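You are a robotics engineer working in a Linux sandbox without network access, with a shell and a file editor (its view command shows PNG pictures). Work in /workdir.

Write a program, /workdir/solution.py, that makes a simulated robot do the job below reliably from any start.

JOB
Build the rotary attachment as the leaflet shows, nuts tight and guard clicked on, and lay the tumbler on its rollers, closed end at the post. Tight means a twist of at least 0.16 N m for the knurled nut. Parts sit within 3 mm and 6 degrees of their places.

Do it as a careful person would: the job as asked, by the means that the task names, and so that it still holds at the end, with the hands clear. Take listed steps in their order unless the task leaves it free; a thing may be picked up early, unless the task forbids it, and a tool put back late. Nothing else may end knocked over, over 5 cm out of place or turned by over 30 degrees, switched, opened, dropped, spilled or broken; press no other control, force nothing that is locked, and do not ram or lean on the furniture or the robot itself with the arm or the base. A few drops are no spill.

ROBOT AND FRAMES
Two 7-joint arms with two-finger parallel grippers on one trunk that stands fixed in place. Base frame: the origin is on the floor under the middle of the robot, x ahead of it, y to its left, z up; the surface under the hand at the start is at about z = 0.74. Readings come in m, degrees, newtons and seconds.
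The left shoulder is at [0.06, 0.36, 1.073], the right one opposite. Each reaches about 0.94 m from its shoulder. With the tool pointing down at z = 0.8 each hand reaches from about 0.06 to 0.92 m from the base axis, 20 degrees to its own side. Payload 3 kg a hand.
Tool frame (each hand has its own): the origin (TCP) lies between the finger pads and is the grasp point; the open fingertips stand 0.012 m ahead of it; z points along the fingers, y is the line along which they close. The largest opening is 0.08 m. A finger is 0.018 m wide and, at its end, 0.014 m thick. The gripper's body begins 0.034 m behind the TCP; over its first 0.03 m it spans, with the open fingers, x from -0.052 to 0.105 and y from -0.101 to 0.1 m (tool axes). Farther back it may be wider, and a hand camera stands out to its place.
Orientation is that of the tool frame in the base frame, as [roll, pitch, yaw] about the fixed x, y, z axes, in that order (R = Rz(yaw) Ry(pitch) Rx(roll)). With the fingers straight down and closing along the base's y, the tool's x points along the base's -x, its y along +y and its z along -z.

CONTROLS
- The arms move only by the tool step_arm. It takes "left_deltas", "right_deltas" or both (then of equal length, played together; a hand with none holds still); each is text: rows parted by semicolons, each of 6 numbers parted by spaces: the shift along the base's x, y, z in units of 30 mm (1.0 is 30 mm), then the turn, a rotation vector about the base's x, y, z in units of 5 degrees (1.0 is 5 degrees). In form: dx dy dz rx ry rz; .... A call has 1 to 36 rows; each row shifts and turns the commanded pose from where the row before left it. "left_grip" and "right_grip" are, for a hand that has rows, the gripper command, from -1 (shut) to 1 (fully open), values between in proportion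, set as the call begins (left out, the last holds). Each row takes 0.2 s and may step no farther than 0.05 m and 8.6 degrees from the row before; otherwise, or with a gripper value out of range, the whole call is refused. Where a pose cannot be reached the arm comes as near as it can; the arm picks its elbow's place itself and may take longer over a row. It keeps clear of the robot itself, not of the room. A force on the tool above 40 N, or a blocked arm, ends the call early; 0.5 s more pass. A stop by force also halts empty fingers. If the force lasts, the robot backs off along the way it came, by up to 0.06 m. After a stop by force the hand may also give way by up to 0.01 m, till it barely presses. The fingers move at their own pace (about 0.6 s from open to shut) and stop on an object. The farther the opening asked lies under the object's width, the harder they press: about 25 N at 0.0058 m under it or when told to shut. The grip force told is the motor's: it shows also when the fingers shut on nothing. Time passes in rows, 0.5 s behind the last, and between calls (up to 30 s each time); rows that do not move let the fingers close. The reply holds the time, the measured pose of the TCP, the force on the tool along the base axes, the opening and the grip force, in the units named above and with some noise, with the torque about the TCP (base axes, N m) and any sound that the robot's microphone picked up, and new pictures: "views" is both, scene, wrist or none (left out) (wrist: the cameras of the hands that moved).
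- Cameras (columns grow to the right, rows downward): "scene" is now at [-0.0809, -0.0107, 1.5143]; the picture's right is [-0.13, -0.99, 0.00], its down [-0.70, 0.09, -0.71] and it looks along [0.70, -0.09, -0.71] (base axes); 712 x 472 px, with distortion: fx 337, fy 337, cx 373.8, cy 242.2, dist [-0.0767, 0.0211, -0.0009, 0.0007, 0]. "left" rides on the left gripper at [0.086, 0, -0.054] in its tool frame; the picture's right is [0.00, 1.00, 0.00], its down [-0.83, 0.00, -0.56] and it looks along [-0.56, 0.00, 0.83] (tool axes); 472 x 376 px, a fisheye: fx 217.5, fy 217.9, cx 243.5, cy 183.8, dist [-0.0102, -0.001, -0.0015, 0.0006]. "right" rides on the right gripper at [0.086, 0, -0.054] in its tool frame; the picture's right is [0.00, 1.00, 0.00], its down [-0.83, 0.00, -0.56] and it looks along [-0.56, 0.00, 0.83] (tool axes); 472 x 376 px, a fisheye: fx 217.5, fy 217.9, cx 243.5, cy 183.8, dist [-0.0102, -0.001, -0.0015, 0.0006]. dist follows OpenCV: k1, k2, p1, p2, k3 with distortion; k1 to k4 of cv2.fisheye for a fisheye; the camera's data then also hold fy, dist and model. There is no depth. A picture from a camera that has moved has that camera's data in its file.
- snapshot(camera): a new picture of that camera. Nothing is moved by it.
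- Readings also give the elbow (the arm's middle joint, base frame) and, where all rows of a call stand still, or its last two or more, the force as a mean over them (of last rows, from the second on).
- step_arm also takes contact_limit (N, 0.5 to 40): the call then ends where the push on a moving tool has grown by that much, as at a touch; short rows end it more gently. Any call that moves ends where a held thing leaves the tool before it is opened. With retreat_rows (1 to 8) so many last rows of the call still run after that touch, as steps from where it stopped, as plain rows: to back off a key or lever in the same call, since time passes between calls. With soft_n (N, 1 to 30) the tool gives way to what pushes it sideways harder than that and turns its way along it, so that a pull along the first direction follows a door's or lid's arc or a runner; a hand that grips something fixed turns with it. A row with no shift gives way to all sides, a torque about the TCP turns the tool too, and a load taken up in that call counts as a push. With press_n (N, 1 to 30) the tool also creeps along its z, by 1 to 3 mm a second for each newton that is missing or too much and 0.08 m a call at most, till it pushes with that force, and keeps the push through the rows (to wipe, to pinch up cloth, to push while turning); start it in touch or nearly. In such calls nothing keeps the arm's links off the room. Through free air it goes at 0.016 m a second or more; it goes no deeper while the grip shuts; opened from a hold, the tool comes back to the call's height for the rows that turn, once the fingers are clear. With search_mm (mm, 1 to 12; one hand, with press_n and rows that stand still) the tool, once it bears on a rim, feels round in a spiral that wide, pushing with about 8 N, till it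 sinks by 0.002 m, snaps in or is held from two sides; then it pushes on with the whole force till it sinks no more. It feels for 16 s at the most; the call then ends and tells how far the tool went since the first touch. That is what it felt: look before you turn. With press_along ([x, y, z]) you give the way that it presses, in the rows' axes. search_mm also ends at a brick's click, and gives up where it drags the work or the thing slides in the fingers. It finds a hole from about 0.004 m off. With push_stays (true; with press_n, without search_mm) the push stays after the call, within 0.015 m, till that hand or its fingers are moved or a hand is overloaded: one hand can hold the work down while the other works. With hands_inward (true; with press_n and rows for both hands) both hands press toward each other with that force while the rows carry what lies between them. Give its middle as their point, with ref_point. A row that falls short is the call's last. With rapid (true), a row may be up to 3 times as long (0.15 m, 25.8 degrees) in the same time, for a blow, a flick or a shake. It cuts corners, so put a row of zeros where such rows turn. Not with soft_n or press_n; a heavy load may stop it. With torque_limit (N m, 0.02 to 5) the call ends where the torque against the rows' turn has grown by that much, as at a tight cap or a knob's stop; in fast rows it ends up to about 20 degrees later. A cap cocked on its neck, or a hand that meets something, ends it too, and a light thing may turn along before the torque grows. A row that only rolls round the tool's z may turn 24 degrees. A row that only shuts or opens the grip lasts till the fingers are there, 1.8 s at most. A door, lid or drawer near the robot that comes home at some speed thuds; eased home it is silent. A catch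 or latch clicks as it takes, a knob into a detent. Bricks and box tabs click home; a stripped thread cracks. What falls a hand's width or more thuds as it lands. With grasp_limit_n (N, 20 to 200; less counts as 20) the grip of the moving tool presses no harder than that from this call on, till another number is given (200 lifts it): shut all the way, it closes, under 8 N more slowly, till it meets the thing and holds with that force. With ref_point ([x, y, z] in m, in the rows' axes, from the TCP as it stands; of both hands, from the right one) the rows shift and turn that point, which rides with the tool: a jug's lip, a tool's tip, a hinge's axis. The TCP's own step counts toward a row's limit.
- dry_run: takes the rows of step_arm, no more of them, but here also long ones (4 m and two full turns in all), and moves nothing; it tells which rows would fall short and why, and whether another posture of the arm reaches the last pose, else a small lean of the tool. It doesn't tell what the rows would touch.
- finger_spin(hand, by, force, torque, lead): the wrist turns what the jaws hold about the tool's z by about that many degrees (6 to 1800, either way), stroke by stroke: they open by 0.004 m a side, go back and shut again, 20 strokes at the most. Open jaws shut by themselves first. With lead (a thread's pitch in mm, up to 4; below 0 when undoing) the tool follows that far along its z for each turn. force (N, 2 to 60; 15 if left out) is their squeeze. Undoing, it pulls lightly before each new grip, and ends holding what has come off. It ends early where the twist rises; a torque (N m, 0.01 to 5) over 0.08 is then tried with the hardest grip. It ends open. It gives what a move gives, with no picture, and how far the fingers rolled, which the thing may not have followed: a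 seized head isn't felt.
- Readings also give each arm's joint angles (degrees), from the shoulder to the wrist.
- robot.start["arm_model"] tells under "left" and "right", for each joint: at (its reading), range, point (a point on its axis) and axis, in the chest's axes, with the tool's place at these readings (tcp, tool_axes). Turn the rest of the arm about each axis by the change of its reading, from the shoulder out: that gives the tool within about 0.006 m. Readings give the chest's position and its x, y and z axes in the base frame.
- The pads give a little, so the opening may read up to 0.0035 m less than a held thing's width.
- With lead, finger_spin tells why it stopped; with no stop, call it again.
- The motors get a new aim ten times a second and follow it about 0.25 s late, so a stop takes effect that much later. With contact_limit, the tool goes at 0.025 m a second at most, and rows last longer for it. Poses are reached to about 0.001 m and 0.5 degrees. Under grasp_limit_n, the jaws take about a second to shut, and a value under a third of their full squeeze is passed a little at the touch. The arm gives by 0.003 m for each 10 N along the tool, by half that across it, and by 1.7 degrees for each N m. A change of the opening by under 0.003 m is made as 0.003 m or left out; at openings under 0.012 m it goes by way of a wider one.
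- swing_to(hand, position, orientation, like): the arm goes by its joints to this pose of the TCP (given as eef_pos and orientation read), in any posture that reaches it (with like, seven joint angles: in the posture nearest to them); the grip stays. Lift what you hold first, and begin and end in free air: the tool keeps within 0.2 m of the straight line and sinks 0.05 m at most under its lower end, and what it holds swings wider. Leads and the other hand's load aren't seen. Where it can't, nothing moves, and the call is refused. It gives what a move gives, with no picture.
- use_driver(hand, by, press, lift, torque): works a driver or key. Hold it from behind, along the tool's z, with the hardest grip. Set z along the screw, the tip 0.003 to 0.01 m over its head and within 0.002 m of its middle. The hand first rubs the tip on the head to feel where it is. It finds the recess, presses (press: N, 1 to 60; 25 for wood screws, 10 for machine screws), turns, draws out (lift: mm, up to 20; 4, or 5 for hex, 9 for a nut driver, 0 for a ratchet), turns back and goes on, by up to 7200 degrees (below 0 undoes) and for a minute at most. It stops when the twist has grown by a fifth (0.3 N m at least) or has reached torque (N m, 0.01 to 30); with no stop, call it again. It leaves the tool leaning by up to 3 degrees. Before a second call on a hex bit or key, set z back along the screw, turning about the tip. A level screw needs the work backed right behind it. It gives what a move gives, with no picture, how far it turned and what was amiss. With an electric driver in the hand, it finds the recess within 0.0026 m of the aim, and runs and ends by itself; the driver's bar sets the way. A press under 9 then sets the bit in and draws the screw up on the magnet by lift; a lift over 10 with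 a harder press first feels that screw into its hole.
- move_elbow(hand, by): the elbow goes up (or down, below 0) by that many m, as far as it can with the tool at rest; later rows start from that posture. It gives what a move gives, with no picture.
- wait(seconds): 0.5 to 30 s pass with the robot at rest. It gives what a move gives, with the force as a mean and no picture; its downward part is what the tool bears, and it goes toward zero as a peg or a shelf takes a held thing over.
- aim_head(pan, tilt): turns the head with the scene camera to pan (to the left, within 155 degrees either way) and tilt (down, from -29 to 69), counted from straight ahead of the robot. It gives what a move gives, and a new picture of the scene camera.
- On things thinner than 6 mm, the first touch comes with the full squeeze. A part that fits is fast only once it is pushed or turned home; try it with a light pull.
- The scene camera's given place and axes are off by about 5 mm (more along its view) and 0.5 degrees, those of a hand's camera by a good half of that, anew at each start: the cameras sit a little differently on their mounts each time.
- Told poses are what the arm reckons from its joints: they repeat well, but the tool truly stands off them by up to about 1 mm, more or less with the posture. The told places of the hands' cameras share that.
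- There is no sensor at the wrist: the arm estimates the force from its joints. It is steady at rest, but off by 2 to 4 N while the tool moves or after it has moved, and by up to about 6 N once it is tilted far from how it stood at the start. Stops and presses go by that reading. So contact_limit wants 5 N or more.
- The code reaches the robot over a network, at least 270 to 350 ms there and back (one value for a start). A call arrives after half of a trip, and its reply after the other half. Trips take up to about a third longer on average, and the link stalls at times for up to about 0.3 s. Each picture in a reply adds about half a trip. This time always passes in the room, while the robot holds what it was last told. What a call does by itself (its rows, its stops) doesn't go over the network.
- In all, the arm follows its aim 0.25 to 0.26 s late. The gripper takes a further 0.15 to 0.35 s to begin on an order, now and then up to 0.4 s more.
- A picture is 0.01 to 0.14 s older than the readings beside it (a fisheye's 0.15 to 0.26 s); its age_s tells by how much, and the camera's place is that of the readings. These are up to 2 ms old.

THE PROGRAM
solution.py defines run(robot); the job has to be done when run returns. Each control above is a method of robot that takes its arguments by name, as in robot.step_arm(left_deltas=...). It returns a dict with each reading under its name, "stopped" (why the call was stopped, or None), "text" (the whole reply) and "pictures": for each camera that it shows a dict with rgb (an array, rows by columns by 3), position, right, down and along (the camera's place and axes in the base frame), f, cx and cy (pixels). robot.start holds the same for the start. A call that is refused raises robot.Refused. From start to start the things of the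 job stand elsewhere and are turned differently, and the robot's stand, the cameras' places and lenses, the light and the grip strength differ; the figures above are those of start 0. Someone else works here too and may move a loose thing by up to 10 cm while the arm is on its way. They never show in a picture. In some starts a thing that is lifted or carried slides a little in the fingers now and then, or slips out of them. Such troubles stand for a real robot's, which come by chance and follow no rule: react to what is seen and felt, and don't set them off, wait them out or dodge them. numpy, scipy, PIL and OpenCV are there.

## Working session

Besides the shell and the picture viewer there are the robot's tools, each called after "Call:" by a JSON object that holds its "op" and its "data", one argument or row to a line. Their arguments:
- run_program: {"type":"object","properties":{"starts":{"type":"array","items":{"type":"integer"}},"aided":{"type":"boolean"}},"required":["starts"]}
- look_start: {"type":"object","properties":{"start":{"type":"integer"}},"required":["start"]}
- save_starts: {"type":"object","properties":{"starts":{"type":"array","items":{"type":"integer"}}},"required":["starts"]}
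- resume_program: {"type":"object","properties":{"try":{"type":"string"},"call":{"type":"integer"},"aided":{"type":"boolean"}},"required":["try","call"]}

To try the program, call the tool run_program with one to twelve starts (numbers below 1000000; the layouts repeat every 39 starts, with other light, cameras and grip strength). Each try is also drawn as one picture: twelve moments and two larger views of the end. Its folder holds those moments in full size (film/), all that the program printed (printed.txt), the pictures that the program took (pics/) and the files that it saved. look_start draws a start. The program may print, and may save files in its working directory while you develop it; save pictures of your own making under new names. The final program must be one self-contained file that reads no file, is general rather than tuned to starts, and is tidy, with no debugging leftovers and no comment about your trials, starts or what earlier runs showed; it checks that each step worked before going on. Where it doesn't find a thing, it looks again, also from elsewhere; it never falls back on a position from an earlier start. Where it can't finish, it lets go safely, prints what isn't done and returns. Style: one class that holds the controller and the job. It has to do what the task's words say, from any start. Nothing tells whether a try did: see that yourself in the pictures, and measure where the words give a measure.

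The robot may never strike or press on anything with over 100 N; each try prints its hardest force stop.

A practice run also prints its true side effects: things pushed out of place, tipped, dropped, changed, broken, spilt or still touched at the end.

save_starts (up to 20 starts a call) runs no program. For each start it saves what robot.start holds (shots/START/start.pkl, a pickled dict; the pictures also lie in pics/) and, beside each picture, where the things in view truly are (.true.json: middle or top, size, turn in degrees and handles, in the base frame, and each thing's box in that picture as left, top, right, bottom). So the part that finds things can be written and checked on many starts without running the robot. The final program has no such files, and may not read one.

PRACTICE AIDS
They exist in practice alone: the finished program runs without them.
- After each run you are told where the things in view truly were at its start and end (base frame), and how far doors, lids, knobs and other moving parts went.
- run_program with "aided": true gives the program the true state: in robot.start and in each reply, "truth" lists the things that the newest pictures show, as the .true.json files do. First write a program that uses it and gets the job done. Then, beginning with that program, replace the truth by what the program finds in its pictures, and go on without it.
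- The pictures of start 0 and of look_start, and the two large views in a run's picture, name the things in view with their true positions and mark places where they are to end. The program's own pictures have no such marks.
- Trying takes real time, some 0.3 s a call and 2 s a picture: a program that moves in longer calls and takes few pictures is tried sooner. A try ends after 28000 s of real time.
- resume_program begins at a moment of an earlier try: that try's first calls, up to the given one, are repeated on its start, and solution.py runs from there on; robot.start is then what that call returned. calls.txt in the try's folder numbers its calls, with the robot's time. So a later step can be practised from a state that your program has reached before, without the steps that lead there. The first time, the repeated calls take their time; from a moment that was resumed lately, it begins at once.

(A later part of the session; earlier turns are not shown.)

```bash
cd /workdir; cat parts/a_geom.py parts/b_parts.py
```

```text
"""Builds the rotary attachment in the leaflet's order and lays the tumbler on its rollers.

Every part has a model made of boxes and rods. The hand cameras find the parts by colour and fit the
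models to the edges in the pictures; the same models give a height map against which grasps, paths
and hand-overs are planned. Each part is looked at before it is taken, in the hand above its pins,
and again when it is seated.
"""
import itertools
import math
from functools import lru_cache
from types import SimpleNamespace as Record

import cv2
import numpy as np
from scipy.spatial.transform import Rotation

MM = 0.001
X, Y, Z = np.eye(3)
TABLE = 0.74
HANDS = {'left': 1, 'right': -1}


# ---------------------------------------------------------------------------------------- geometry

def frame(at=(0, 0, 0), turn=None):
    """A rigid transform from a position and a rotation matrix."""
    T = np.eye(4)
    T[:3, 3] = at
    if turn is not None:
        T[:3, :3] = turn
    return T


def rot(axis, degrees):
    """The rotation matrix for a turn about a unit axis."""
    return cv2.Rodrigues(np.asarray(axis, float) * math.radians(degrees))[0]


def rotvec(turn):
    return Rotation.from_matrix(turn).as_rotvec()


def swing(start, end):
    """The smallest rotation that takes one unit vector to another."""
    axis = np.cross(start, end)
    if np.linalg.norm(axis) < 1e-9:
        axis = np.cross(start, np.roll(start, 1) + [0.1, 0.2, 0.3])
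    return rot(unit(axis), angle(start, end))


def angle(a, b):
    return math.degrees(math.acos(np.clip(np.dot(a, b), -1, 1)))


def unit(v):
    v = np.asarray(v, float)
    return v / (np.linalg.norm(v, axis=-1, keepdims=True) + 1e-12)


def inverse(T):
    return frame(-T[:3, :3].T @ T[:3, 3], T[:3, :3].T)


def carry(T, points):
    return np.asarray(points, float) @ T[:3, :3].T + T[:3, 3]


def shifted(T, shift):
    return frame(T[:3, 3] + shift, T[:3, :3])


def turned(T, turn, pivot):
    """A pose rotated about a point."""
    return frame(pivot + turn @ (T[:3, 3] - pivot), turn @ T[:3, :3])


def box(stuff, x, y, z):
    """A box from its bounds in millimetres."""
    bounds = np.sort(np.array([x, y, z], float)) * MM
    return Record(stuff=stuff, round=False, pose=frame(bounds.mean(1)), half=(bounds[:, 1] - bounds[:, 0]) / 2)


def rod(stuff, diameter, x, y, z):
    """A cylinder in millimetres; of x, y and z the one along its axis is a (low, high) pair."""
    axis = [np.ndim(v) for v in (x, y, z)].index(1)
    low, high = (x, y, z)[axis]
    turn = np.roll(np.eye(3), axis + 1, axis=0)
    return Record(stuff=stuff, round=True, pose=frame([np.mean(v) * MM for v in (x, y, z)], turn),
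                  half=np.array([diameter, diameter, high - low]) * MM / 2)


def moved(solid, T):
    return Record(stuff=solid.stuff, round=solid.round, pose=T @ solid.pose, half=solid.half)


def gather(placed):
    """Packs (shape, pose) pairs into arrays of solids in the base frame."""
    rows = [(i, solid, pose @ solid.pose) for i, (shape, pose) in enumerate(placed) for solid in shape]
    poses = np.array([r[2] for r in rows])
    return Record(owner=np.array([r[0] for r in rows]), stuff=np.array([r[1].stuff for r in rows]),
                  round=np.array([r[1].round for r in rows]), half=np.array([r[1].half for r in rows]),
                  R=poses[:, :3, :3], at=poses[:, :3, 3])


def cast(solids, origin, rays):
    """The first solid on each ray (-1 for none), the distance to it and its normal there."""
    o = np.einsum('mji,mj->mi', solids.R, origin - solids.at)
    reach = np.linalg.norm(solids.half, axis=1)[:, None]
    ahead = (solids.at - origin) @ rays.T
    m, n = np.nonzero((ahead > -reach) & ((o * o).sum(1)[:, None] - ahead ** 2 < reach ** 2))
    o, h, is_round = o[m], solids.half[m], solids.round[m]
    d = np.einsum('kji,kj->ki', solids.R[m], rays[n])
    d[np.abs(d) < 1e-9] = 1e-9
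    enter, leave = (-np.sign(d) * h - o) / d, (np.sign(d) * h - o) / d
    a, b = (d[:, :2] ** 2).sum(1), (d[:, :2] * o[:, :2]).sum(1)
    root = np.sqrt(np.maximum(b * b - a * ((o[:, :2] ** 2).sum(1) - h[:, 0] ** 2), 0))
    enter[is_round, :2] = ((-b - root) / a)[is_round, None]
    leave[is_round, :2] = ((-b + root) / a)[is_round, None]
    t, face = enter.max(1), enter.argmax(1)
    hits = np.nonzero((t < leave.min(1)) & (t > 0))[0]
    hits = hits[np.argsort(-t[hits])]
    first = np.full(len(rays), -1)
    first[n[hits]] = hits
    seen = first >= 0
    k = first[seen]
    local = np.eye(3)[face[k]] * -np.sign(d[k])
    curved = is_round[k] & (face[k] < 2)
    local[curved] = unit((o[k] + t[k, None] * d[k]) * [1, 1, 0])[curved]
    index, distance, normal = np.full(len(rays), -1), np.full(len(rays), 9.0), np.zeros((len(rays), 3))
    index[seen], distance[seen], normal[seen] = m[k], t[k], np.einsum('kij,kj->ki', solids.R[m[k]], local)
    return index, distance, normal


def from_above(shape, pose, xs, ys):
    """The height (-1 where there is none) and the stuff of a shape over a grid."""
    eye = pose[:3, 3] + 100 * Z
    grid = np.stack(np.meshgrid(xs, ys, [pose[2, 3]], indexing='ij'), -1).reshape(-1, 3)
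    solids = gather([(shape, pose)])
    rays = unit(grid - eye)
    index, distance, _ = cast(solids, eye, rays)
    height = np.where(index >= 0, eye[2] + distance * rays[:, 2], -1)
    stuff = np.where(index >= 0, solids.stuff[index], '')
    return height.reshape(len(xs), -1).astype(np.float32), stuff.reshape(len(xs), -1)


def gap(shape, points):
    """The signed distance of points from a shape."""
    least = np.full(points.shape[:-1], np.inf)
    for solid in shape:
        local = carry(inverse(solid.pose), points)
        q = np.abs(local) - solid.half
        if solid.round:
            q = np.stack([np.hypot(local[..., 0], local[..., 1]) - solid.half[0], q[..., 2]], -1)
        least = np.minimum(least, np.linalg.norm(np.maximum(q, 0), axis=-1) + np.minimum(q.max(-1), 0))
    return least


def skin(shape, pitch):
    """Points spread over the surfaces of a shape."""
    points = []
    for solid in shape:
        axes = [np.linspace(-1, 1, int(2 * h / pitch) + 2) for h in solid.half]
        grid = np.stack(np.meshgrid(*axes), -1).reshape(-1, 3)
        grid = grid[np.abs(grid).max(1) == 1]
        if solid.round:
            grid[:, :2] = unit(grid[:, :2]) * np.abs(grid[:, :2]).max(1, keepdims=True)
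        points.append(carry(solid.pose, grid * solid.half))
    return np.vstack(points)


def creases(shape, eye, pitch):
    """Points and directions along the edges and outlines of a shape, for an eye in its frame."""
    points, tangents = [], []
    for solid in shape:
        radius, _, height = solid.half
        if solid.round:
            angles = np.linspace(0, 2 * np.pi, int(np.clip(2 * np.pi * radius / pitch, 6, 80)), endpoint=False)
            ring = np.stack([np.cos(angles), np.sin(angles), 0 * angles], 1)
            for end in (height, -height) if height > 0.3 * MM else (0,):
                points.append(carry(solid.pose, ring * radius + end * Z))
                tangents.append(ring[:, [1, 0, 2]] * [-1, 1, 0] @ solid.pose[:3, :3].T)
            ex, ey, _ = (eye - solid.pose[:3, 3]) @ solid.pose[:3, :3]
            spread = math.acos(min(1, radius / (math.hypot(ex, ey) + 1e-9)))
            sides = [math.atan2(ey, ex) + side * spread for side in (1, -1)]
            lines = [(2, radius * np.array([[math.cos(a), math.sin(a), 0] for a in sides]))]
        else:
            corners = np.array([[0, 1, 1], [0, 1, -1], [0, -1, 1], [0, -1, -1]])
            lines = [(axis, np.roll(corners, axis, 1) * solid.half) for axis in range(3)]
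        for axis, starts in lines:
            if solid.half[axis] > 0.3 * MM:
                count = int(np.clip(2 * solid.half[axis] / pitch, 2, 60))
                local = np.repeat(starts[:, None], count, 1)
                local[..., axis] = ((np.arange(count) + 0.5) / count * 2 - 1) * solid.half[axis]
                points.append(carry(solid.pose, local.reshape(-1, 3)))
                tangents.append(np.tile(solid.pose[:3, axis], (len(points[-1]), 1)))
    return np.vstack(points), np.vstack(tangents)


# ------------------------------------------------------------------------------------------- parts

SIDES = (1, -1)
PLATE_TOP = 14
ROWS = (-54.5, 118.5)
LYING = rot(Y, 90)


def kind_of(name, stuff, shape, rests=(Z,), halves=False, pinches=(), seats=(), sign=None, loose=False, entry=(0, 0, 0)):
    """A kind of thing.

    stuff: the colour it is found by; rests: the own axes that can point up; halves: whether half a
    turn about its z leaves it the same; pinches: (point in mm, closing axis, width in mm, cost);
    seats: its places in the plate's frame; sign: the shape to scan for, if not the whole;
    loose: whether it often lies askew; entry: where it is lowered to, from its seat, in mm.
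    """
    is_round = all(solid.round for solid in shape)
    points = skin(shape, 4 * MM)
    turns = range(0, 360, 15) if is_round else (0, 180) if halves else (0,)
    return Record(name=name, stuff=stuff, shape=shape, rests=rests, round=is_round, pinches=pinches,
                  turns=np.array([frame(turn=rot(Z, a)) for a in turns]), seats=seats, sign=sign or shape,
                  loose=loose, entry=np.array(entry) * MM, skin=points,
                  pivot=next(solid for solid in shape if solid.stuff == stuff).pose[:3, 3], middle=(points.min(0) + points.max(0)) / 2,
                  radius=np.linalg.norm(np.ptp(points, axis=0)) / 2)


def seat(u, v, height, turn=None):
    return frame(np.array([u, v, PLATE_TOP + height]) * MM, turn)


def pins(diameter, us, vs, top):
    return [rod('steel', diameter, u, v, (13, top)) for u in us for v in vs]


BASE = kind_of('base', 'blue', [box('blue', (-140, 140), (-60, 60), (3, 13.3))]
               + pins(4.5, [-113.5], (29, -29), 27) + pins(4, [-80], (50, -50), 24) + pins(5.5, [90.5], [0], 36)
               + pins(4.5, ROWS, (35, -35), 58) + pins(4, ROWS, (13, -13), 25) + pins(5.5, ROWS, [0], 73),
               sign=[box('blue', (-140, 140), (-60, 60), (3, 13.3))])
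TRAY = kind_of('tray', 'white', [box('white', (-45, 45), (-129, 129), (0, 5))]
               + [box('white', (22 * s, 31 * s), (20, 122), (5, 13)) for s in SIDES]
               + [rod('steel', 4, 0, y, (5, 12)) for y in (0, -55)],
               sign=[box('white', (-45, 45), (-129, 129), (0, 5))])
LEAFLET = kind_of('leaflet', 'white', [moved(box('white', (0, 1), (-211, 211), (0, 297)), frame(2 * MM * Z, rot(Y, 30)))],
                  sign=[box('white', (0, 16), (-211, 211), (0, 4))])
CRADLE = kind_of('cradle', 'white', [box('white', (-50, 68), (-29, 29), (0, 4))]
                 + [box('white', x, (-29, 29), (4, 10)) for x in ((-42, -30), (48, 60))]
                 + [box('white', x, (13.5 * s, 20 * s), (10, 25)) for x in ((-42, -30), (48, 60)) for s in SIDES])
BLOCK = kind_of('bearing block', 'brass', [box('brass', (-8, 8), (-17, 17), (0, 26))]
                + [box('brass', (-8, 8), (5 * s, 17 * s), (26, 35)) for s in SIDES]
                + [rod('dark', 5.5, 0, 11 * s, z) for s in SIDES for z in ((35, 35.1), (-0.1, 0))],
                rests=(Z, X, Y, -Z), halves=True,
                pinches=[((0, 0, 25), X, 16, 0), ((0, 0, 17), X, 16, 0.6), ((0, 0, 20), Y, 34, 1)],
                seats=[seat(u, v, 0) for u in ROWS for v in (24, -24)])
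MOTOR = kind_of('motor', 'black', [box('steel', (-21, 21), (-36, 36), (0, 6)), box('black', (-13, 13), (-21, 21), (6, 46)),
                                   box('white', (-10.3, 10.3), (-7.1, 7.1), (46, 46.1)),
                                   rod('steel', 5, (21, 28), 0, 24.5), rod('white', 19, (28, 38), 0, 24.5)]
                + [box('steel', (13 * s, 21 * s), (-21, 21), (6, 46)) for s in SIDES]
                + [rod('dark', 6.6, 0, 29 * s, (6, 6.1)) for s in SIDES],
                rests=(Z, X, -Z),
                pinches=[((0, 0, 32), Y, 42, 0), ((0, 0, 43), X, 42, 1)]
                + [((0, y * s, z), X, 42, 3) for y, z in ((16, 40), (20, 30), (20, 18)) for s in SIDES],
                seats=[seat(-113.5, 0, 0)])
ROLLER = kind_of('roller', 'black', [rod('black', 26, 0, 0, (-66, 83.5)), rod('white', 30, 0, 0, (-107.5, -97.5)),
                                     rod('steel', 8, 0, 0, (-97.5, -66)), rod('steel', 8, 0, 0, (83.5, 108))],
                 rests=(X,), loose=True, pinches=[((0, 0, 8 + d), Y, 26, abs(d) / 40) for d in (0, -20, 20, -55, 60)],
                 seats=[seat(23.5, v, 30, LYING) for v in (24, -24)])
BAR = kind_of('keeper bar', 'red', [box('red', (-8, 8), (-43, 43), (0, 10))]
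              + [rod('dark', d, 0, y, (10, 10.1)) for d, y in ((7, 0), (6, 35), (6, -35))],
              rests=(Z, X), halves=True, loose=True,
              pinches=[((0, y, 8), X, 16, abs(y) / 25) for y in (0, 14, -14, 30, -30)], seats=[seat(u, 0, 35) for u in ROWS])
NUT = kind_of('knurled nut', 'black', [rod('black', 22.3, 0, 0, (5, 15)), rod('steel', 12, 0, 0, (0, 5)),
                                       rod('dark', 6, 0, 0, (15, 15.1)), rod('dark', 6, 0, 0, (-0.1, 0))],
              rests=(Z, unit(X + Z), X, -Z), loose=True, pinches=[((0, 0, 11), Y, 22, 0)], seats=[seat(u, 0, 45) for u in ROWS], entry=(0, 0, 6))
GUARD = kind_of('gear guard', 'yellow', [box('yellow', (-9.5, 9.5), (-56, 56), (50, 54))]
                + [box('yellow', (-9.5, 9.5), (42 * s, 56 * s), (0, 50)) for s in SIDES],
                rests=(Z, X, -Z), halves=True,
                pinches=[((0, y, 53), X, 19, abs(y) / 60) for y in (0, 33, -33)]
                + [((0, 49 * s, 50), X, 19, 0.4) for s in SIDES] + [((0, 49 * s, 25), Y, 14, 2) for s in SIDES],
                seats=[seat(-80, 0, 0)])
POST = kind_of('stop post', 'green', [rod('white', 13.6, 0, 0, (0, 78)), rod('green', 13.6, 0, 0, (78, 95.5))],
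               rests=(Z, X), pinches=[((0, 0, 84), Y, 14, 0), ((0, 0, 62), Y, 14, 0.5)], seats=[seat(90.5, 0, 0)])
TUMBLER = kind_of('tumbler', 'black', [rod('mirror', 56, 0, 0, (0, 112)), rod('black', 53, 0, 0, (112, 112.1))],
                  rests=(Z, X), pinches=[((0, 0, z), Y, 56, (z - 56) / 40) for z in (56, 75, 85, 92, 99)],
                  seats=[seat(82.5, 0, 63.2, LYING.T)], entry=(-7, 0, 0))
ORDER = (BLOCK, MOTOR, ROLLER, BAR, NUT, GUARD, POST, TUMBLER)

HAND_BODY = [box('hand', (-21, 21), (-103, 103), (-100, -34)), box('hand', (20, 105), (-13, 13), (-85, -40)),
             box('hand', (-52, -20), (-25, 25), (-85, -38)), rod('hand', 96, 0, 0, (-260, -100))]


def fingers(opening, grow=0):
    """Both fingers in the tool frame at an opening (m), thickened by some millimetres."""
    inner = opening / MM / 2
    pieces = ((9, 0, 14.5, -6, 12), (9.5, 4, 21, -14, -5), (10.5, 3, 28, -34, -14))
    return [box('hand', (-w - grow, w + grow), (s * (inner + near), s * (inner + far + grow)), (back - grow, tip + grow))
            for w, near, far, back, tip in pieces for s in SIDES]


def resting(kind, up, yaw, at):
    """The pose of a thing that stands over a point with the given own axis up."""
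    turn = rot(Z, yaw) @ swing(up, Z)
    centre = turn @ kind.middle
    return frame(np.asarray(at) - [centre[0], centre[1], (kind.skin @ turn[2]).min()], turn)


def middle(thing):
    return carry(thing.pose, thing.kind.middle)


def mismatch(kind, a, b):
    """The distance (m) and the angle (degrees) between two poses of a thing, symmetry allowed for."""
    distance = np.linalg.norm(carry(a, kind.middle) - carry(b, kind.middle))
    if kind.round:
        return distance, angle(a[:3, 2], b[:3, 2])
    return distance, math.degrees(min(np.linalg.norm(rotvec((a @ turn)[:3, :3] @ b[:3, :3].T)) for turn in kind.turns))



def overlap(a, b):
    """Whether two things of one kind are taken to be in the same place."""
    inside = gap(a.kind.shape, carry(inverse(b.pose) @ a.pose, a.kind.skin)).min() < -3 * MM
    return inside or np.linalg.norm(middle(a) - middle(b)) < 0.012
```

```bash
cd /workdir; cat parts/c_vision.py
```

```text
# ------------------------------------------------------------------------------------------ vision

# Mean and spread of log(red / green), log(blue / green) and log brightness, against the hand's grey.
COLOURS = {
    'blue': ((-0.30, 0.54, -0.25), (0.14, 0.20, 0.7)), 'brass': ((0.31, -0.40, -0.3), (0.14, 0.19, 0.75)),
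    'red': ((1.0, 0.06, -0.2), (0.45, 0.16, 0.7)), 'yellow': ((0.16, -1.0, 0.0), (0.14, 0.42, 0.7)),
    'green': ((-0.72, -0.40, -0.35), (0.32, 0.22, 0.7)), 'black': ((0.02, 0.01, -1.3), (0.14, 0.14, 0.7)),
    'dark': ((0.2, -0.1, -1.6), (0.7, 0.5, 0.7)), 'white': ((0.005, -0.04, 0.55), (0.06, 0.065, 0.6)),
    'steel': ((-0.02, 0.03, 0.15), (0.08, 0.14, 0.6)), 'mirror': ((-0.07, 0.07, -0.15), (0.1, 0.12, 0.45)),
    'table': ((-0.11, 0.085, 0.3), (0.06, 0.065, 0.7)), 'bench': ((-0.34, -0.15, 0.2), (0.1, 0.08, 0.7)),
}
STUFFS = list(COLOURS)
RESTING = (20 * MM, 20 * MM, 0.05 * MM, 0.0005, 0.0005, 0.4)
ASKEW = (20 * MM, 20 * MM, 4 * MM, 0.3, 0.3, 0.4)
MOUNTING = (4 * MM, 4 * MM, 5 * MM, 0.008, 0.008, 0.008)
CONVINCING, CERTAIN = 0.5, 0.6


def lens_of(picture):
    return Record(f=np.array([picture['f'], picture['fy']]), centre=np.array([picture['cx'], picture['cy']]),
                  k=np.array(picture['dist'], float))


def bend(lens, off_axis):
    """The fisheye's ratio of the radius in the picture to the angle from its axis."""
    a2, k = np.minimum(off_axis * off_axis, 2.5), lens.k
    return 1 + a2 * (k[0] + a2 * (k[1] + a2 * (k[2] + a2 * k[3])))


def eye_of(view):
    return view.told @ view.camera.error


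def project(view, points):
    eye = eye_of(view)
    q = (points - eye[:3, 3]) @ eye[:3, :3]
    r = np.hypot(q[..., 0], q[..., 1]) + 1e-12
    off_axis = np.arctan2(r, q[..., 2])
    return q[..., :2] * (off_axis * bend(view.lens, off_axis) / r)[..., None] * view.lens.f + view.lens.centre


def rays_of(view, pixels):
    flat = (pixels - view.lens.centre) / view.lens.f
    radius = np.linalg.norm(flat, axis=-1, keepdims=True) + 1e-12
    off_axis = radius
    for _ in range(3):
        off_axis = radius / bend(view.lens, off_axis)
    return np.concatenate([flat / radius * np.sin(off_axis), np.cos(off_axis)], -1) @ eye_of(view)[:3, :3].T


def sample(image, pixels):
    """Bilinear values of an image at pixel positions of any shape; zero outside it."""
    flat = np.asarray(pixels, np.float32).reshape(-1, 2)
    size = len(flat)
    flat = np.concatenate([flat, np.zeros((256 - size % 256, 2), np.float32)]).reshape(-1, 256, 2)
    values = cv2.remap(image, flat, None, cv2.INTER_LINEAR, borderMode=cv2.BORDER_CONSTANT)
    return values.reshape((-1,) + image.shape[2:])[:size].reshape(np.shape(pixels)[:-1] + image.shape[2:])


def view_of(picture, camera, tool, opening):
    """A hand camera's picture made ready for use. Its lowest rows show the hand, which gives the grey."""
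    rgb = np.asarray(picture['rgb'], np.float32)
    height, width = rgb.shape[:2]
    lens = lens_of(picture)
    grey = np.median(rgb[-30:-5, width // 3:2 * width // 3].reshape(-1, 3), 0)
    even = cv2.GaussianBlur(rgb / np.maximum(grey, 5), (0, 0), 0.7)
    logs = np.log(even + 0.1)
    tone = np.stack([logs[..., 0] - logs[..., 1], logs[..., 2] - logs[..., 1], np.log(even.mean(2) + 0.1)])
    inside = cv2.erode((cv2.medianBlur(rgb.max(2), 5) > 0.08 * grey.mean()).astype(np.uint8), np.ones((3, 3)))
    field = np.zeros((height, width), np.uint8)
    cv2.fillConvexPoly(field, cv2.convexHull(cv2.findNonZero(inside)), 1)
    field = cv2.erode(field, np.ones((11, 11)), borderValue=0)
    field[int(lens.centre[1] + 0.60 * lens.f[1]):] = 0
    u, _, v = np.linalg.svd(np.array([picture['right'], picture['down'], picture['along']], float).T)
    return Record(lens=lens, camera=camera, told=frame(picture['position'], u @ v), tool=tool, opening=opening,
                  shade=np.sqrt(even), tone=tone, field=field.astype(np.float32), likeness={}, floor=None)


def likeness(view, stuff):
    """How much each pixel looks like a stuff, from 0 to 1."""
    if stuff not in view.likeness:
        mean, spread = (np.array(v, np.float32)[:, None, None] for v in COLOURS[stuff])
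        far = (((view.tone - mean) / spread) ** 2).sum(0)
        view.likeness[stuff] = 1 / (1 + (far / 1.8) ** 3)
    return view.likeness[stuff]


def covered(view, placed, margin):
    """The pixels that (shape, pose) pairs cover, widened by some pixels."""
    mask = np.zeros(view.field.shape, np.uint8)
    for shape, pose in placed:
        for solid in shape:
            pixels = project(view, carry(pose, skin([solid], max(solid.half.max() / 4, 3 * MM))))
            pixels = pixels[np.linalg.norm(pixels - view.lens.centre, axis=1) < 1.6 * view.lens.f[0]]
            if len(pixels) > 2:
                cv2.fillConvexPoly(mask, cv2.convexHull(np.round(pixels).astype(np.int32)), 1)
    return cv2.dilate(mask, np.ones((2 * margin + 1,) * 2)).astype(np.float32)


def open_field(view):
    """The pixels that show the room and not the hand."""
    return view.field * (1 - covered(view, [(fingers(view.opening, 2), view.tool)], 3))


def outline(view, thing, others):
    """The edges of a thing that a view should show: points, pixels, normals and the stuff on both sides."""
    eye, pose = eye_of(view)[:3, 3], thing.pose
    pixel = np.linalg.norm(middle(thing) - eye) / view.lens.f[0]
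    points, tangents = creases(thing.kind.shape, carry(inverse(pose), eye), 2.2 * pixel)
    points, tangents = carry(pose, points), tangents @ pose[:3, :3].T
    pixels = project(view, points)
    keep = sample(view.field, pixels) > 0.99
    if keep.sum() < 8:
        return None
    points, tangents, pixels = points[keep], tangents[keep], pixels[keep]
    runs = (project(view, points + 0.1 * pixel * tangents) - pixels) * 10
    normals = unit(runs)[:, ::-1] * [-1, 1]
    placed = [(thing.kind.shape, pose), (fingers(view.opening, 1.5), view.tool)]
    solids = gather(placed + [(other.kind.shape, other.pose) for other in others if other is not thing])
    index, distance, face = cast(solids, eye, rays_of(view, np.vstack([pixels - 0.1 * normals, pixels + 0.1 * normals])))
    stuff = np.where(index >= 0, solids.stuff[index], 'table').reshape(2, -1)
    owner = np.where(index >= 0, solids.owner[index], -1).reshape(2, -1)
    distance, face = distance.reshape(2, -1), face.reshape(2, -1, 3)
    near = distance.argmin(0), np.arange(len(points))
    grazing = np.abs((face[near] * unit(points - eye)).sum(1)) < 0.3
    keep = np.abs(distance[near] - np.linalg.norm(points - eye, axis=1)) < np.where(grazing, 12 * MM, 1.5 * MM)
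    keep &= (owner == 0).any(0)
    keep &= (stuff[0] != stuff[1]) | ((face[0] * face[1]).sum(1) < 0.7) | (np.ptp(distance, axis=0) > 3 * MM)
    keep &= (owner[near] != 1) & ~((stuff == 'hand').any(0) & (stuff == 'black').any(0))
    if keep.sum() < 8:
        return None
    stuff[stuff == 'hand'] = 'black'
    weights = np.minimum(1, np.linalg.norm(runs, axis=1)) * np.where(stuff[0] != stuff[1], 1, 0.3)
    return Record(points=points[keep], pixels=pixels[keep], normals=normals[keep], stuff=stuff[:, keep],
                  own=(owner == 0)[:, keep], weights=weights[keep])


def edge_offsets(view, edges, span):
    """How far along its normal each expected edge lies in the picture, and how well it fits there."""
    steps = np.arange(-math.ceil(span) - 2, math.ceil(span) + 2.1, 0.5)
    lines = edges.pixels[:, None] + steps[:, None] * edges.normals[:, None]
    shade = sample(view.shade, lines)
    slope = np.linalg.norm(shade[:, 5:-3] - shade[:, 3:-5], axis=2)
    drop = np.zeros((2,) + slope.shape, np.float32)
    inner = np.zeros_like(drop)
    for stuff in np.unique(edges.stuff):
        like = sample(likeness(view, stuff), lines)
        for side, (here, there) in enumerate(((like[:, :-8], like[:, 8:]), (like[:, 8:], like[:, :-8]))):
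            rows = edges.stuff[side] == stuff
            drop[side, rows], inner[side, rows] = (here - there)[rows], here[rows]
    border = edges.stuff[0] != edges.stuff[1]
    own = (inner * edges.own[..., None]).max(0)
    colour = np.where(border[:, None], (0.3 + 0.7 * np.clip(1.5 * drop.max(0), 0, 1)) * (0.3 + 0.7 * own), 0.6 * inner.min(0))
    steps = steps[4:-4]
    crest = (slope >= np.roll(slope, 1, 1)) & (slope >= np.roll(slope, -1, 1))
    crest[:, [0, -1]] = False
    merit = crest * colour * slope / (slope + 0.025)
    best = (merit * (0.4 + slope) * np.exp(-0.5 * (steps / span) ** 2)).argmax(1).clip(1, len(steps) - 2)
    rows = np.arange(len(best))
    a, b, c = (slope[rows, best + i] for i in (-1, 0, 1))
    return steps[best] + 0.25 * np.clip((a - c) / np.minimum(a - 2 * b + c, -1e-6), -1, 1), merit[rows, best]


def fit(things, views, others, spreads, spans=(6, 4, 2.5, 1.5), axes=np.eye(3), cameras=()):
    """Moves things, and the given cameras on their mounts, until the models' edges lie on the pictures'.

    Each thing is held to its first pose by six spreads (shifts and turns along the given axes).
    Afterwards it has a quality from 0 to 1 and the number of edge points that were in view.
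    """
    size = 6 * (len(things) + len(cameras))
    stiffness = 1 / np.concatenate(list(spreads) + [MOUNTING] * len(cameras)) ** 2
    drift = np.zeros(size)
    for slot, camera in enumerate(cameras, len(things)):
        drift[6 * slot:6 * slot + 6] = np.r_[camera.error[:3, 3], rotvec(camera.error[:3, :3])]
    for span in spans:
        rows = []
        for (slot, thing), view in itertools.product(enumerate(things), views):
            edges = outline(view, thing, others)
            if edges is None:
                continue
            offset, merit = edge_offsets(view, edges, span)
            nudged = project(view, edges.points + 1e-5 * np.eye(3)[:, None]) - edges.pixels
            pull = (nudged * edges.normals).sum(2).T / 1e-5
            table = np.zeros((len(offset), size))
            table[:, 6 * slot:6 * slot + 6] = np.hstack([pull @ axes, np.cross(edges.points - middle(thing), pull) @ axes])
            for column, camera in enumerate(cameras, len(things)):
                if camera is view.camera:
                    eye = eye_of(view)
                    lever = np.cross(edges.points - eye[:3, 3], pull)
                    table[:, 6 * column:6 * column + 6] = -np.hstack([pull @ eye[:3, :3], lever @ eye[:3, :3]])
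            rows.append((table, offset, merit, edges.weights, np.full(len(offset), slot)))
        if not rows:
            for thing in things:
                thing.quality, thing.support = 0, 0
            return
        table, offset, merit, share, owner = map(np.concatenate, zip(*rows))
        step = np.zeros(size)
        for width in (span, span / 2, span / 3):
            weight = share * merit / (1 + ((offset - table @ step) / width) ** 2) / max(1, span / 2) ** 2
            normal = table.T @ (table * weight[:, None]) + np.diag(stiffness)
            step = np.linalg.solve(normal, table.T @ (weight * offset) - stiffness * drift)
        drift += step
        for slot, thing in enumerate(things):
            shift, turn = step[6 * slot:6 * slot + 3], step[6 * slot + 3:6 * slot + 6]
            thing.pose = shifted(turned(thing.pose, cv2.Rodrigues(axes @ turn)[0], middle(thing)), axes @ shift)
            mine = owner == slot
            match = np.minimum(1, merit / 0.4) * np.exp(-0.5 * ((offset - table @ step) / 1.1) ** 2)
            thing.support = share[mine].sum()
            thing.quality = (share * match)[mine].sum() / (thing.support + 6)
        for slot, camera in enumerate(cameras, len(things)):
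            camera.error = camera.error @ frame(step[6 * slot:6 * slot + 3], cv2.Rodrigues(step[6 * slot + 3:6 * slot + 6])[0])


def scan(kind, up, views, known, area, table_top=None):
    """Yields likely poses, best first, of a thing that rests with the given axis up inside ((x0, x1), (y0, y1))."""
    cell = 2 * MM if kind.radius < 0.1 else 3 * MM
    model = resting(kind, up, 0, (0, 0, 0)) if kind.sign is kind.shape else np.eye(4)
    half = int((kind.radius if kind.radius < 0.2 else 0.22) / cell) + 5
    ticks = np.arange(-half, half + 1) * cell
    heights, stuffs = from_above(kind.sign, model, ticks, ticks)
    stuff = kind.stuff if (stuffs == kind.stuff).any() else stuffs[half, half]
    core = (stuffs == stuff).astype(np.float32)
    rim = widened(core, 4) - widened(core, 1)
    pattern = core / core.sum() - 0.9 * rim / rim.sum()
    levels = [np.median(heights[core > 0]) - 2 * MM]
    if all(solid.stuff in (stuff, 'dark') for solid in kind.sign):
        depths = from_above(kind.sign, frame(turn=rot(X, 180)) @ model, ticks, -ticks)[0]
        levels.append(2 * MM - np.median(depths[core > 0]))
    floor = np.stack(np.meshgrid(np.arange(*area[0], cell), np.arange(*area[1], cell), [TABLE], indexing='ij'), -1)[:, :, 0]
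    for flat in known:
        if flat.kind in (BASE, TRAY):
            slab = flat.kind.sign[0]
            floor[gap([slab], carry(inverse(flat.pose), floor) + slab.pose[2, 3] * Z) < 0, 2] += slab.pose[2, 3] + slab.half[2]
    grid = floor + np.array(levels)[:, None, None, None] * Z
    votes, weights = np.full(floor.shape[:2], 0.0), np.full(floor.shape[:2], 0.05)
    for view in views:
        taken = covered(view, [(t.kind.shape, t.pose) for t in known if middle(t)[2] > TABLE + 0.01 and t.kind is not BASE], 1)
        pixels = project(view, grid)
        weight = sample(open_field(view) * (1 - taken), pixels).min(0)
        weight *= (0.25 / np.linalg.norm(grid[0] - view.told[:3, 3], axis=2)) ** 2
        votes += weight * sample(likeness(view, stuff), pixels).min(0)
        weights += weight
    evidence = ((votes / weights) ** 2).astype(np.float32)
    steps = 1 if kind.round and abs(up[2]) > 0.9 else int(np.clip(kind.radius / (1.2 * MM), 16, 90))
    best, yaws = np.full(evidence.shape, -1, np.float32), np.zeros(evidence.shape)
    for yaw in np.arange(steps) * 360 / steps:
        kernel = cv2.warpAffine(pattern, cv2.getRotationMatrix2D((half, half), yaw, 1), pattern.shape)
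        score = cv2.filter2D(evidence, -1, kernel, borderType=cv2.BORDER_CONSTANT)
        yaws[score > best] = yaw
        best = np.maximum(best, score)
    if table_top is not None:
        best[~under(table_top, floor)] = -1
    lowest = max(0.06, 0.3 * best.max())
    while best.max() > lowest:
        i, j = np.unravel_index(best.argmax(), best.shape)
        pose = frame(floor[i, j], rot(Z, yaws[i, j])) @ model
        yield pose
        corners = (carry(pose, skin(kind.sign, 8 * MM))[:, 1::-1] - floor[0, 0, 1::-1]) / cell
        cv2.fillConvexPoly(best, cv2.convexHull(np.round(corners).astype(np.int32)), -1)
        cv2.circle(best, (int(j), int(i)), int(0.016 / cell), -1, -1)
```

```bash
cd /workdir; cat parts/d_plan.py
```

```text
# ----------------------------------------------------------------------------- reach and clearance

DOWN = np.diag([-1.0, 1.0, -1.0])
REACH = 0.709
AREA = ((0.42, 1.04), (-0.54, 0.58))
MAP_CORNER, MAP_SIZE = np.array([0.3, -0.7]), (850, 1450)
PAD_CENTRE = 3 * MM
PUT_SPARE = 6 * MM


def pointing(yaw, lean):
    """A tool orientation: straight down with the camera toward the robot, leaned forward, then turned."""
    return rot(Z, yaw) @ rot(Y, -lean) @ DOWN


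def posture(hand, tools):
    """For tool poses: the wrist centres, their distance from the shoulder and the last joint's angle."""
    shoulder = np.array([0.06, 0.36 * HANDS[hand], 1.073])
    along = tools[..., :3, 2]
    flange = tools[..., :3, 3] - 0.21 * along
    backward = unit(shoulder - flange)
    forearm = backward + 0.5 * Z
    offset = unit(forearm - (forearm * along).sum(-1, keepdims=True) * along)
    wrist = flange + 0.088 * offset
    roll = np.degrees(np.arctan2((offset * tools[..., :3, 1]).sum(-1), (offset * tools[..., :3, 0]).sum(-1)))
    return wrist, np.linalg.norm(wrist - shoulder, axis=-1), (roll * HANDS[hand] + 225) % 360 - 225


def blend(hand, a, b, pace=0.045):
    """Poses that ease from a to b, at most a pace apart, turning the way round that the last joint allows."""
    tilts, yaws = [], []
    for pose in (a, b):
        tilt = swing(-Z, pose[:3, 2])
        upright = tilt.T @ pose[:3, :3]
        yaw = math.degrees(math.atan2(-upright[0, 1], upright[1, 1]))
        heading = math.degrees(math.atan2(pose[1, 3] - 0.36 * HANDS[hand], pose[0, 3] - 0.06))
        expected = heading + posture(hand, pose)[2] * HANDS[hand]
        tilts.append(rotvec(tilt))
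        yaws.append(expected + (yaw - expected + 180) % 360 - 180)
    turn = math.hypot(yaws[1] - yaws[0], math.degrees(np.linalg.norm(tilts[1] - tilts[0])))
    count = math.ceil(1.5 * max(np.linalg.norm(b[:3, 3] - a[:3, 3]) / pace, turn / 8, 0.1))
    times = np.arange(1, count + 1) / count
    return [frame(a[:3, 3] + t * (b[:3, 3] - a[:3, 3]),
                  cv2.Rodrigues(tilts[0] + t * (tilts[1] - tilts[0]))[0] @ rot(Z, yaws[0] + t * (yaws[1] - yaws[0])) @ DOWN)
            for t in times * times * (3 - 2 * times)]


def way_out(tool):
    """The direction nearest to straight up in which the pads slide along what they hold."""
    return unit(Z - tool[2, 1] * tool[:3, 1])


def widened(heights, radius):
    return cv2.dilate(heights, cv2.getStructuringElement(cv2.MORPH_ELLIPSE, (2 * radius + 1,) * 2))


def relief_of(things, strangers=None):
    """The height map of the table with these things on it."""
    heights = np.full(MAP_SIZE, TABLE, np.float32) if strangers is None else strangers.copy()
    for thing in things:
        key = np.round(thing.pose, 4).tobytes()
        if getattr(thing, 'relief', (None,))[0] != key:
            points = (carry(thing.pose, thing.kind.skin)[:, :2] - MAP_CORNER) / MM
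            low = np.clip(points.min(0).astype(int), 0, np.array(MAP_SIZE) - 1)
            high = np.clip(points.max(0).astype(int) + 2, low + 1, MAP_SIZE)
            xs, ys = (MAP_CORNER[i] + np.arange(low[i], high[i]) * MM for i in (0, 1))
            thing.relief = key, low, from_above(thing.kind.shape, thing.pose, xs, ys)[0]
        _, (i, j), relief = thing.relief
        patch = heights[i:i + relief.shape[0], j:j + relief.shape[1]]
        np.maximum(patch, relief, out=patch)
    return heights


def terrain(things, strangers):
    """That height map, widened by several margins, with the reach and the spare opening that plans may use."""
    heights = relief_of(things, strangers)
    near = widened(heights, 5)
    clear = widened(near, 7)
    return Record(bare=heights, close=widened(heights, 2), near=near, clear=clear, far=cv2.dilate(clear, np.ones((85, 85))),
                  slack=0, spare=10 * MM)


def tight(ground):
    """The same ground with the least margins that will do."""
    return ground if ground.slack else Record(**{**vars(ground), 'close': ground.bare, 'near': ground.close, 'slack': 1, 'spare': 4.5 * MM})


def levelled(kind, pose, heights, eye):
    """The nearest pose in which a thing rests on a height map, slid along the line of sight."""
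    up = pose[2, :3]
    if kind.round and abs(up[2]) < 0.7:
        rest = unit(up * [1, 1, 0])
    else:
        rest = np.eye(3)[np.abs(up).argmax()] * np.sign(up[np.abs(up).argmax()])
    pose = turned(pose, swing(pose[:3, :3] @ rest, Z), carry(pose, kind.middle))
    points = carry(pose, kind.skin)
    floor = np.min([under(heights, points + 2 * MM * side) for side in (X, -X, Y, -Y)], 0)
    rises = floor - points[:, 2]
    rise = rises[rises < 12 * MM].max(initial=TABLE - points[:, 2].min())
    sight = carry(pose, kind.middle) - eye
    return shifted(pose, rise * sight / sight[2])


def under(layer, points):
    """The values of a map under points."""
    i = np.clip((points[..., 0] - MAP_CORNER[0]) / MM + 0.5, 0, MAP_SIZE[0] - 1).astype(np.int32)
    j = np.clip((points[..., 1] - MAP_CORNER[1]) / MM + 0.5, 0, MAP_SIZE[1] - 1).astype(np.int32)
    return layer[i, j]


def headroom(heights, points):
    """How far the lowest of each set of points stands above a height map."""
    return (points[..., 2] - under(heights, points)).min(-1)


def spread_over(poses, points):
    """Points carried by each of many poses."""
    poses = np.asarray(poses, np.float32)
    return points.astype(np.float32) @ poses[:, :3, :3].transpose(0, 2, 1) + poses[:, None, :3, 3]


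@lru_cache(None)
def hand_points(opening_mm):
    """Points on the fingers at an opening, and points on the rest of the hand."""
    body = np.vstack([skin(HAND_BODY[:-1], 10 * MM), skin(HAND_BODY[-1:], 18 * MM)])
    return skin(fingers(opening_mm * MM), 5.5 * MM), body[gap(HAND_BODY, body) > -MM]


def crowding(tools, opening, ground):
    """A cost for how near the hand comes to things in each tool pose; infinite where it would touch."""
    tips, body = hand_points(round(opening / MM))
    tips = spread_over(tools, tips)
    rows = np.nonzero(headroom(ground.close, tips) > (0.8 - ground.slack) * MM)[0]
    tips, body = tips[rows], spread_over(tools[rows], body)
    cost = np.full(len(tools), np.inf)
    cost[rows] = (0.7 * (headroom(ground.near, tips) < 2 * MM) + 0.2 * (headroom(ground.clear, tips) < 2 * MM)
                  + np.clip(1 - headroom(ground.clear, body) / (12 * MM), 0, 1.5))
    cost[rows[headroom(ground.near, body) < (2.5 - 1.5 * ground.slack) * MM]] = np.inf
    return cost


def rate(hand, tools, opening, ground):
    """A cost for each tool pose; infinite where the arm cannot take it or the hand would touch something."""
    wrist, stretch, roll = posture(hand, tools)
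    lean = np.degrees(np.arccos(np.clip(-tools[:, 2, 2], -1, 1)))
    able = (stretch < REACH + 4 * MM * ground.slack) & (stretch > 0.3) & (np.abs(roll + 45) < 153 + 6 * ground.slack)
    able &= (lean < 68 + 6 * ground.slack) & (headroom(ground.far, wrist[:, None]) > 0.06)
    cost = np.where(able, (lean / 30) ** 2 + (np.maximum(stretch - 0.68, 0) / 0.02) ** 2 + ((roll + 40) / 190) ** 4, np.inf)
    cost[able] += crowding(tools[able], opening, ground)
    return cost


def grasps_of(kind):
    """The ways to hold a kind of thing: tool poses in its frame, with the widths and costs."""
    if not hasattr(kind, 'grasps'):
        pad = np.array([(x, 0, z) for x in range(-7, 8, 2) for z in range(-4, 11, 2)]) * MM
        found = []
        for (point, axis, width, cost), sign in itertools.product(kind.pinches, (1,) if len(kind.turns) > 1 else SIDES):
            tips, body = hand_points(width + 6)
            for lean, back in itertools.product(np.arange(-180, 180, 7.5), (0, 3, 6, 9)):
                along = rot(axis, lean) @ -Z
                tool = frame(np.array(point) * MM - (PAD_CENTRE + back * MM) * along,
                             np.array([np.cross(sign * axis, along), sign * axis, along]).T)
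                touch = (gap(kind.shape, carry(tool, pad + width * MM / 2 * Y)) < 0.5 * MM).mean()
                if (touch > 0.14 and gap(kind.shape, carry(tool, body[body[:, 2] > -0.09])).min() > 3 * MM
                        and gap(kind.shape, carry(tool, tips)).min() > 1.5 * MM):
                    found.append((tool, width * MM, cost + back / 8 + (0.12 / touch) ** 2))
        kind.grasps = Record(**dict(zip(('tool', 'width', 'cost'), map(np.array, zip(*found)))))
    return kind.grasps


def alike(kind, pose):
    """The poses in which a thing looks the same as in this one."""
    if not kind.round:
        return pose @ kind.turns
    level = math.degrees(math.atan2(pose[2, 1], pose[2, 0])) if abs(pose[2, 2]) < 0.995 else 0
    return np.array([pose @ frame(turn=rot(Z, level + a)) for a in np.arange(0, 360, 15 if abs(pose[2, 2]) > 0.5 else 5)])


def holds(hand, kind, poses, grips, widths, spare, ground):
    """For each pose of a thing and each grip on it: the least cost and the tool pose that has it."""
    costs = np.full((len(poses), len(grips)), np.inf)
    tools = np.zeros(costs.shape + (4, 4))
    for row, pose in enumerate(poses):
        options = alike(kind, pose)[None] @ grips[:, None]
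        tilt = np.degrees(np.arcsin(np.clip(np.abs(options[..., 2, 1]), 0, 1)))
        cost = np.full(tilt.shape, np.inf)
        for width in np.unique(widths):
            chosen = (widths == width)[:, None] & (tilt < 8 + 4 * ground.slack) & (options[..., 2, 2] < -0.25)
            if chosen.any():
                cost[chosen] = rate(hand, options[chosen], min(width + spare, 0.08), ground) + tilt[chosen] / 15
        costs[row], tools[row] = cost.min(1), options[np.arange(len(grips)), cost.argmin(1)]
    return costs, tools


def hold(hand, kind, pose, grip, opening, ground):
    """The best tool pose that holds a thing in this pose with this grip; None if there is none."""
    for margins in (ground, tight(ground)):
        costs, tools = holds(hand, kind, [pose], grip[None], np.array([opening]), 0, margins)
        if np.isfinite(costs[0, 0]):
            return tools[0, 0]
    return None


def free_spots(kind, up, ground, table_top, dislike, count=14):
    """Poses in which a thing can be set down on bare, level ground, in the least disliked places."""
    upright = abs(up[2]) > 0.9
    yaws = (0,) if upright and kind.round else range(0, 180 if upright and len(kind.turns) == 2 else 360, 30)
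    models = np.array([resting(kind, up, yaw, (0, 0, 0)) for yaw in yaws])
    points = spread_over(models, skin(kind.shape, 9 * MM))
    places = np.array(list(itertools.product(np.arange(0.53, 0.92, 0.012), np.arange(-0.4, 0.52, 0.012), [0])))
    places = places[under(table_top, places)]
    chosen, poses = [], []
    for place in places[np.argsort(dislike(places))]:
        if len(chosen) < count and all(np.linalg.norm(place - other) > 0.04 for other in chosen):
            floor = under(ground.bare, points + place).min(1)
            level = (under(ground.clear, points + place).max(1) < floor + MM) & (floor < TABLE + 0.015)
            level &= under(table_top, points + place).all(1)
            poses += [shifted(model, place + height * Z) for model, height in zip(models[level], floor[level])]
            chosen += [place] * int(level.any())
    return poses


def distance_from(point):
    """A dislike of places that grows with their distance from a point."""
    return lambda places: 3 * np.linalg.norm(places[..., :2] - point[:2], axis=-1)


def grasp_costs(hand, kind, pose, spare, ground):
    """The cost of each grasp on a thing in a pose."""
    grasps = grasps_of(kind)
    return holds(hand, kind, [pose], grasps.tool, grasps.width, spare, ground)[0][0]


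def leg_costs(hand, kind, known, spots, spare, ground):
    """The cost of each grasp at each spot, added to what it costs at the leg's other end; only the likeliest are tried."""
    grasps = grasps_of(kind)
    options = alike(kind, spots[0])[None] @ grasps.tool[:, None]
    steepness = np.where(np.abs(options[..., 2, 1]) < 0.14, options[..., 2, 2], 1).min(1)
    merit = np.where(steepness < -0.37, known + grasps.cost + 2 * steepness, np.inf)
    chosen = np.argsort(merit)[:min(24, np.isfinite(merit).sum())]
    costs = np.full((len(spots), len(known)), np.inf)
    if len(chosen):
        costs[:, chosen] = (known + grasps.cost)[chosen] + holds(hand, kind, spots, grasps.tool[chosen], grasps.width[chosen], spare, ground)[0]
    return costs


def floor_votes(views, things, points):
    """For each point: how many views see past it at all, see bare table, and see table or a known thing."""
    votes = np.zeros(points.shape, int)
    for view in views:
        if view.floor is None or view.floor[0] != len(things):
            known = covered(view, [(t.kind.shape, t.pose) for t in things], 3)
            floor = np.maximum(likeness(view, 'table'), likeness(view, 'bench')) > 0.4
            plain = np.maximum(floor | (likeness(view, 'yellow') > 0.3), known)
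            view.floor = len(things), np.dstack([open_field(view), floor * (1 - known), plain]).astype(np.float32)
        seen = sample(view.floor[1], project(view, points)) > 0.5
        votes += seen & seen[..., :1] & (np.linalg.norm(points - view.told[:3, 3], axis=-1, keepdims=True) < 0.55)
    return votes


def coarse_grid():
    xs, ys = (MAP_CORNER[i] + np.arange(2, MAP_SIZE[i], 4) * MM for i in (0, 1))
    return np.stack(np.meshgrid(xs, ys, [TABLE], indexing='ij'), -1)[:, :, 0]


def full_size(layer):
    return cv2.resize(layer, MAP_SIZE[::-1], interpolation=cv2.INTER_NEAREST)


def table_outline(views):
    """A map of where the table top is."""
    votes = floor_votes(views, [], coarse_grid())
    bare = cv2.morphologyEx((votes[..., 1] > 0.6 * votes[..., 0]).astype(np.uint8), cv2.MORPH_OPEN, np.ones((5, 5)))
    top = np.zeros(bare.shape, np.uint8)
    cv2.fillConvexPoly(top, cv2.convexHull(cv2.findNonZero(bare)), 1)
    return full_size(cv2.erode(top, np.ones((3, 3)))) > 0


def carve(views, things, table_top):
    """A height map of whatever else stands on the table: the space through which no view sees past."""
    grid = coarse_grid()
    votes = floor_votes(views, things, grid)
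    standing = (under(table_top, grid) & (votes[..., 0] > 1) & (votes[..., 2] == 0)).astype(np.uint8)
    standing = cv2.morphologyEx(standing, cv2.MORPH_OPEN, np.ones((3, 3))) > 0
    heights = np.full(standing.shape, TABLE, np.float32)
    for level in np.arange(1, 20) * 0.01:
        heights[standing] = TABLE + level
        above = floor_votes(views, things, grid[standing] + level * Z)
        standing[standing] = (above[:, 0] > 0) & (above[:, 2] == 0)
    return full_size(heights)
```

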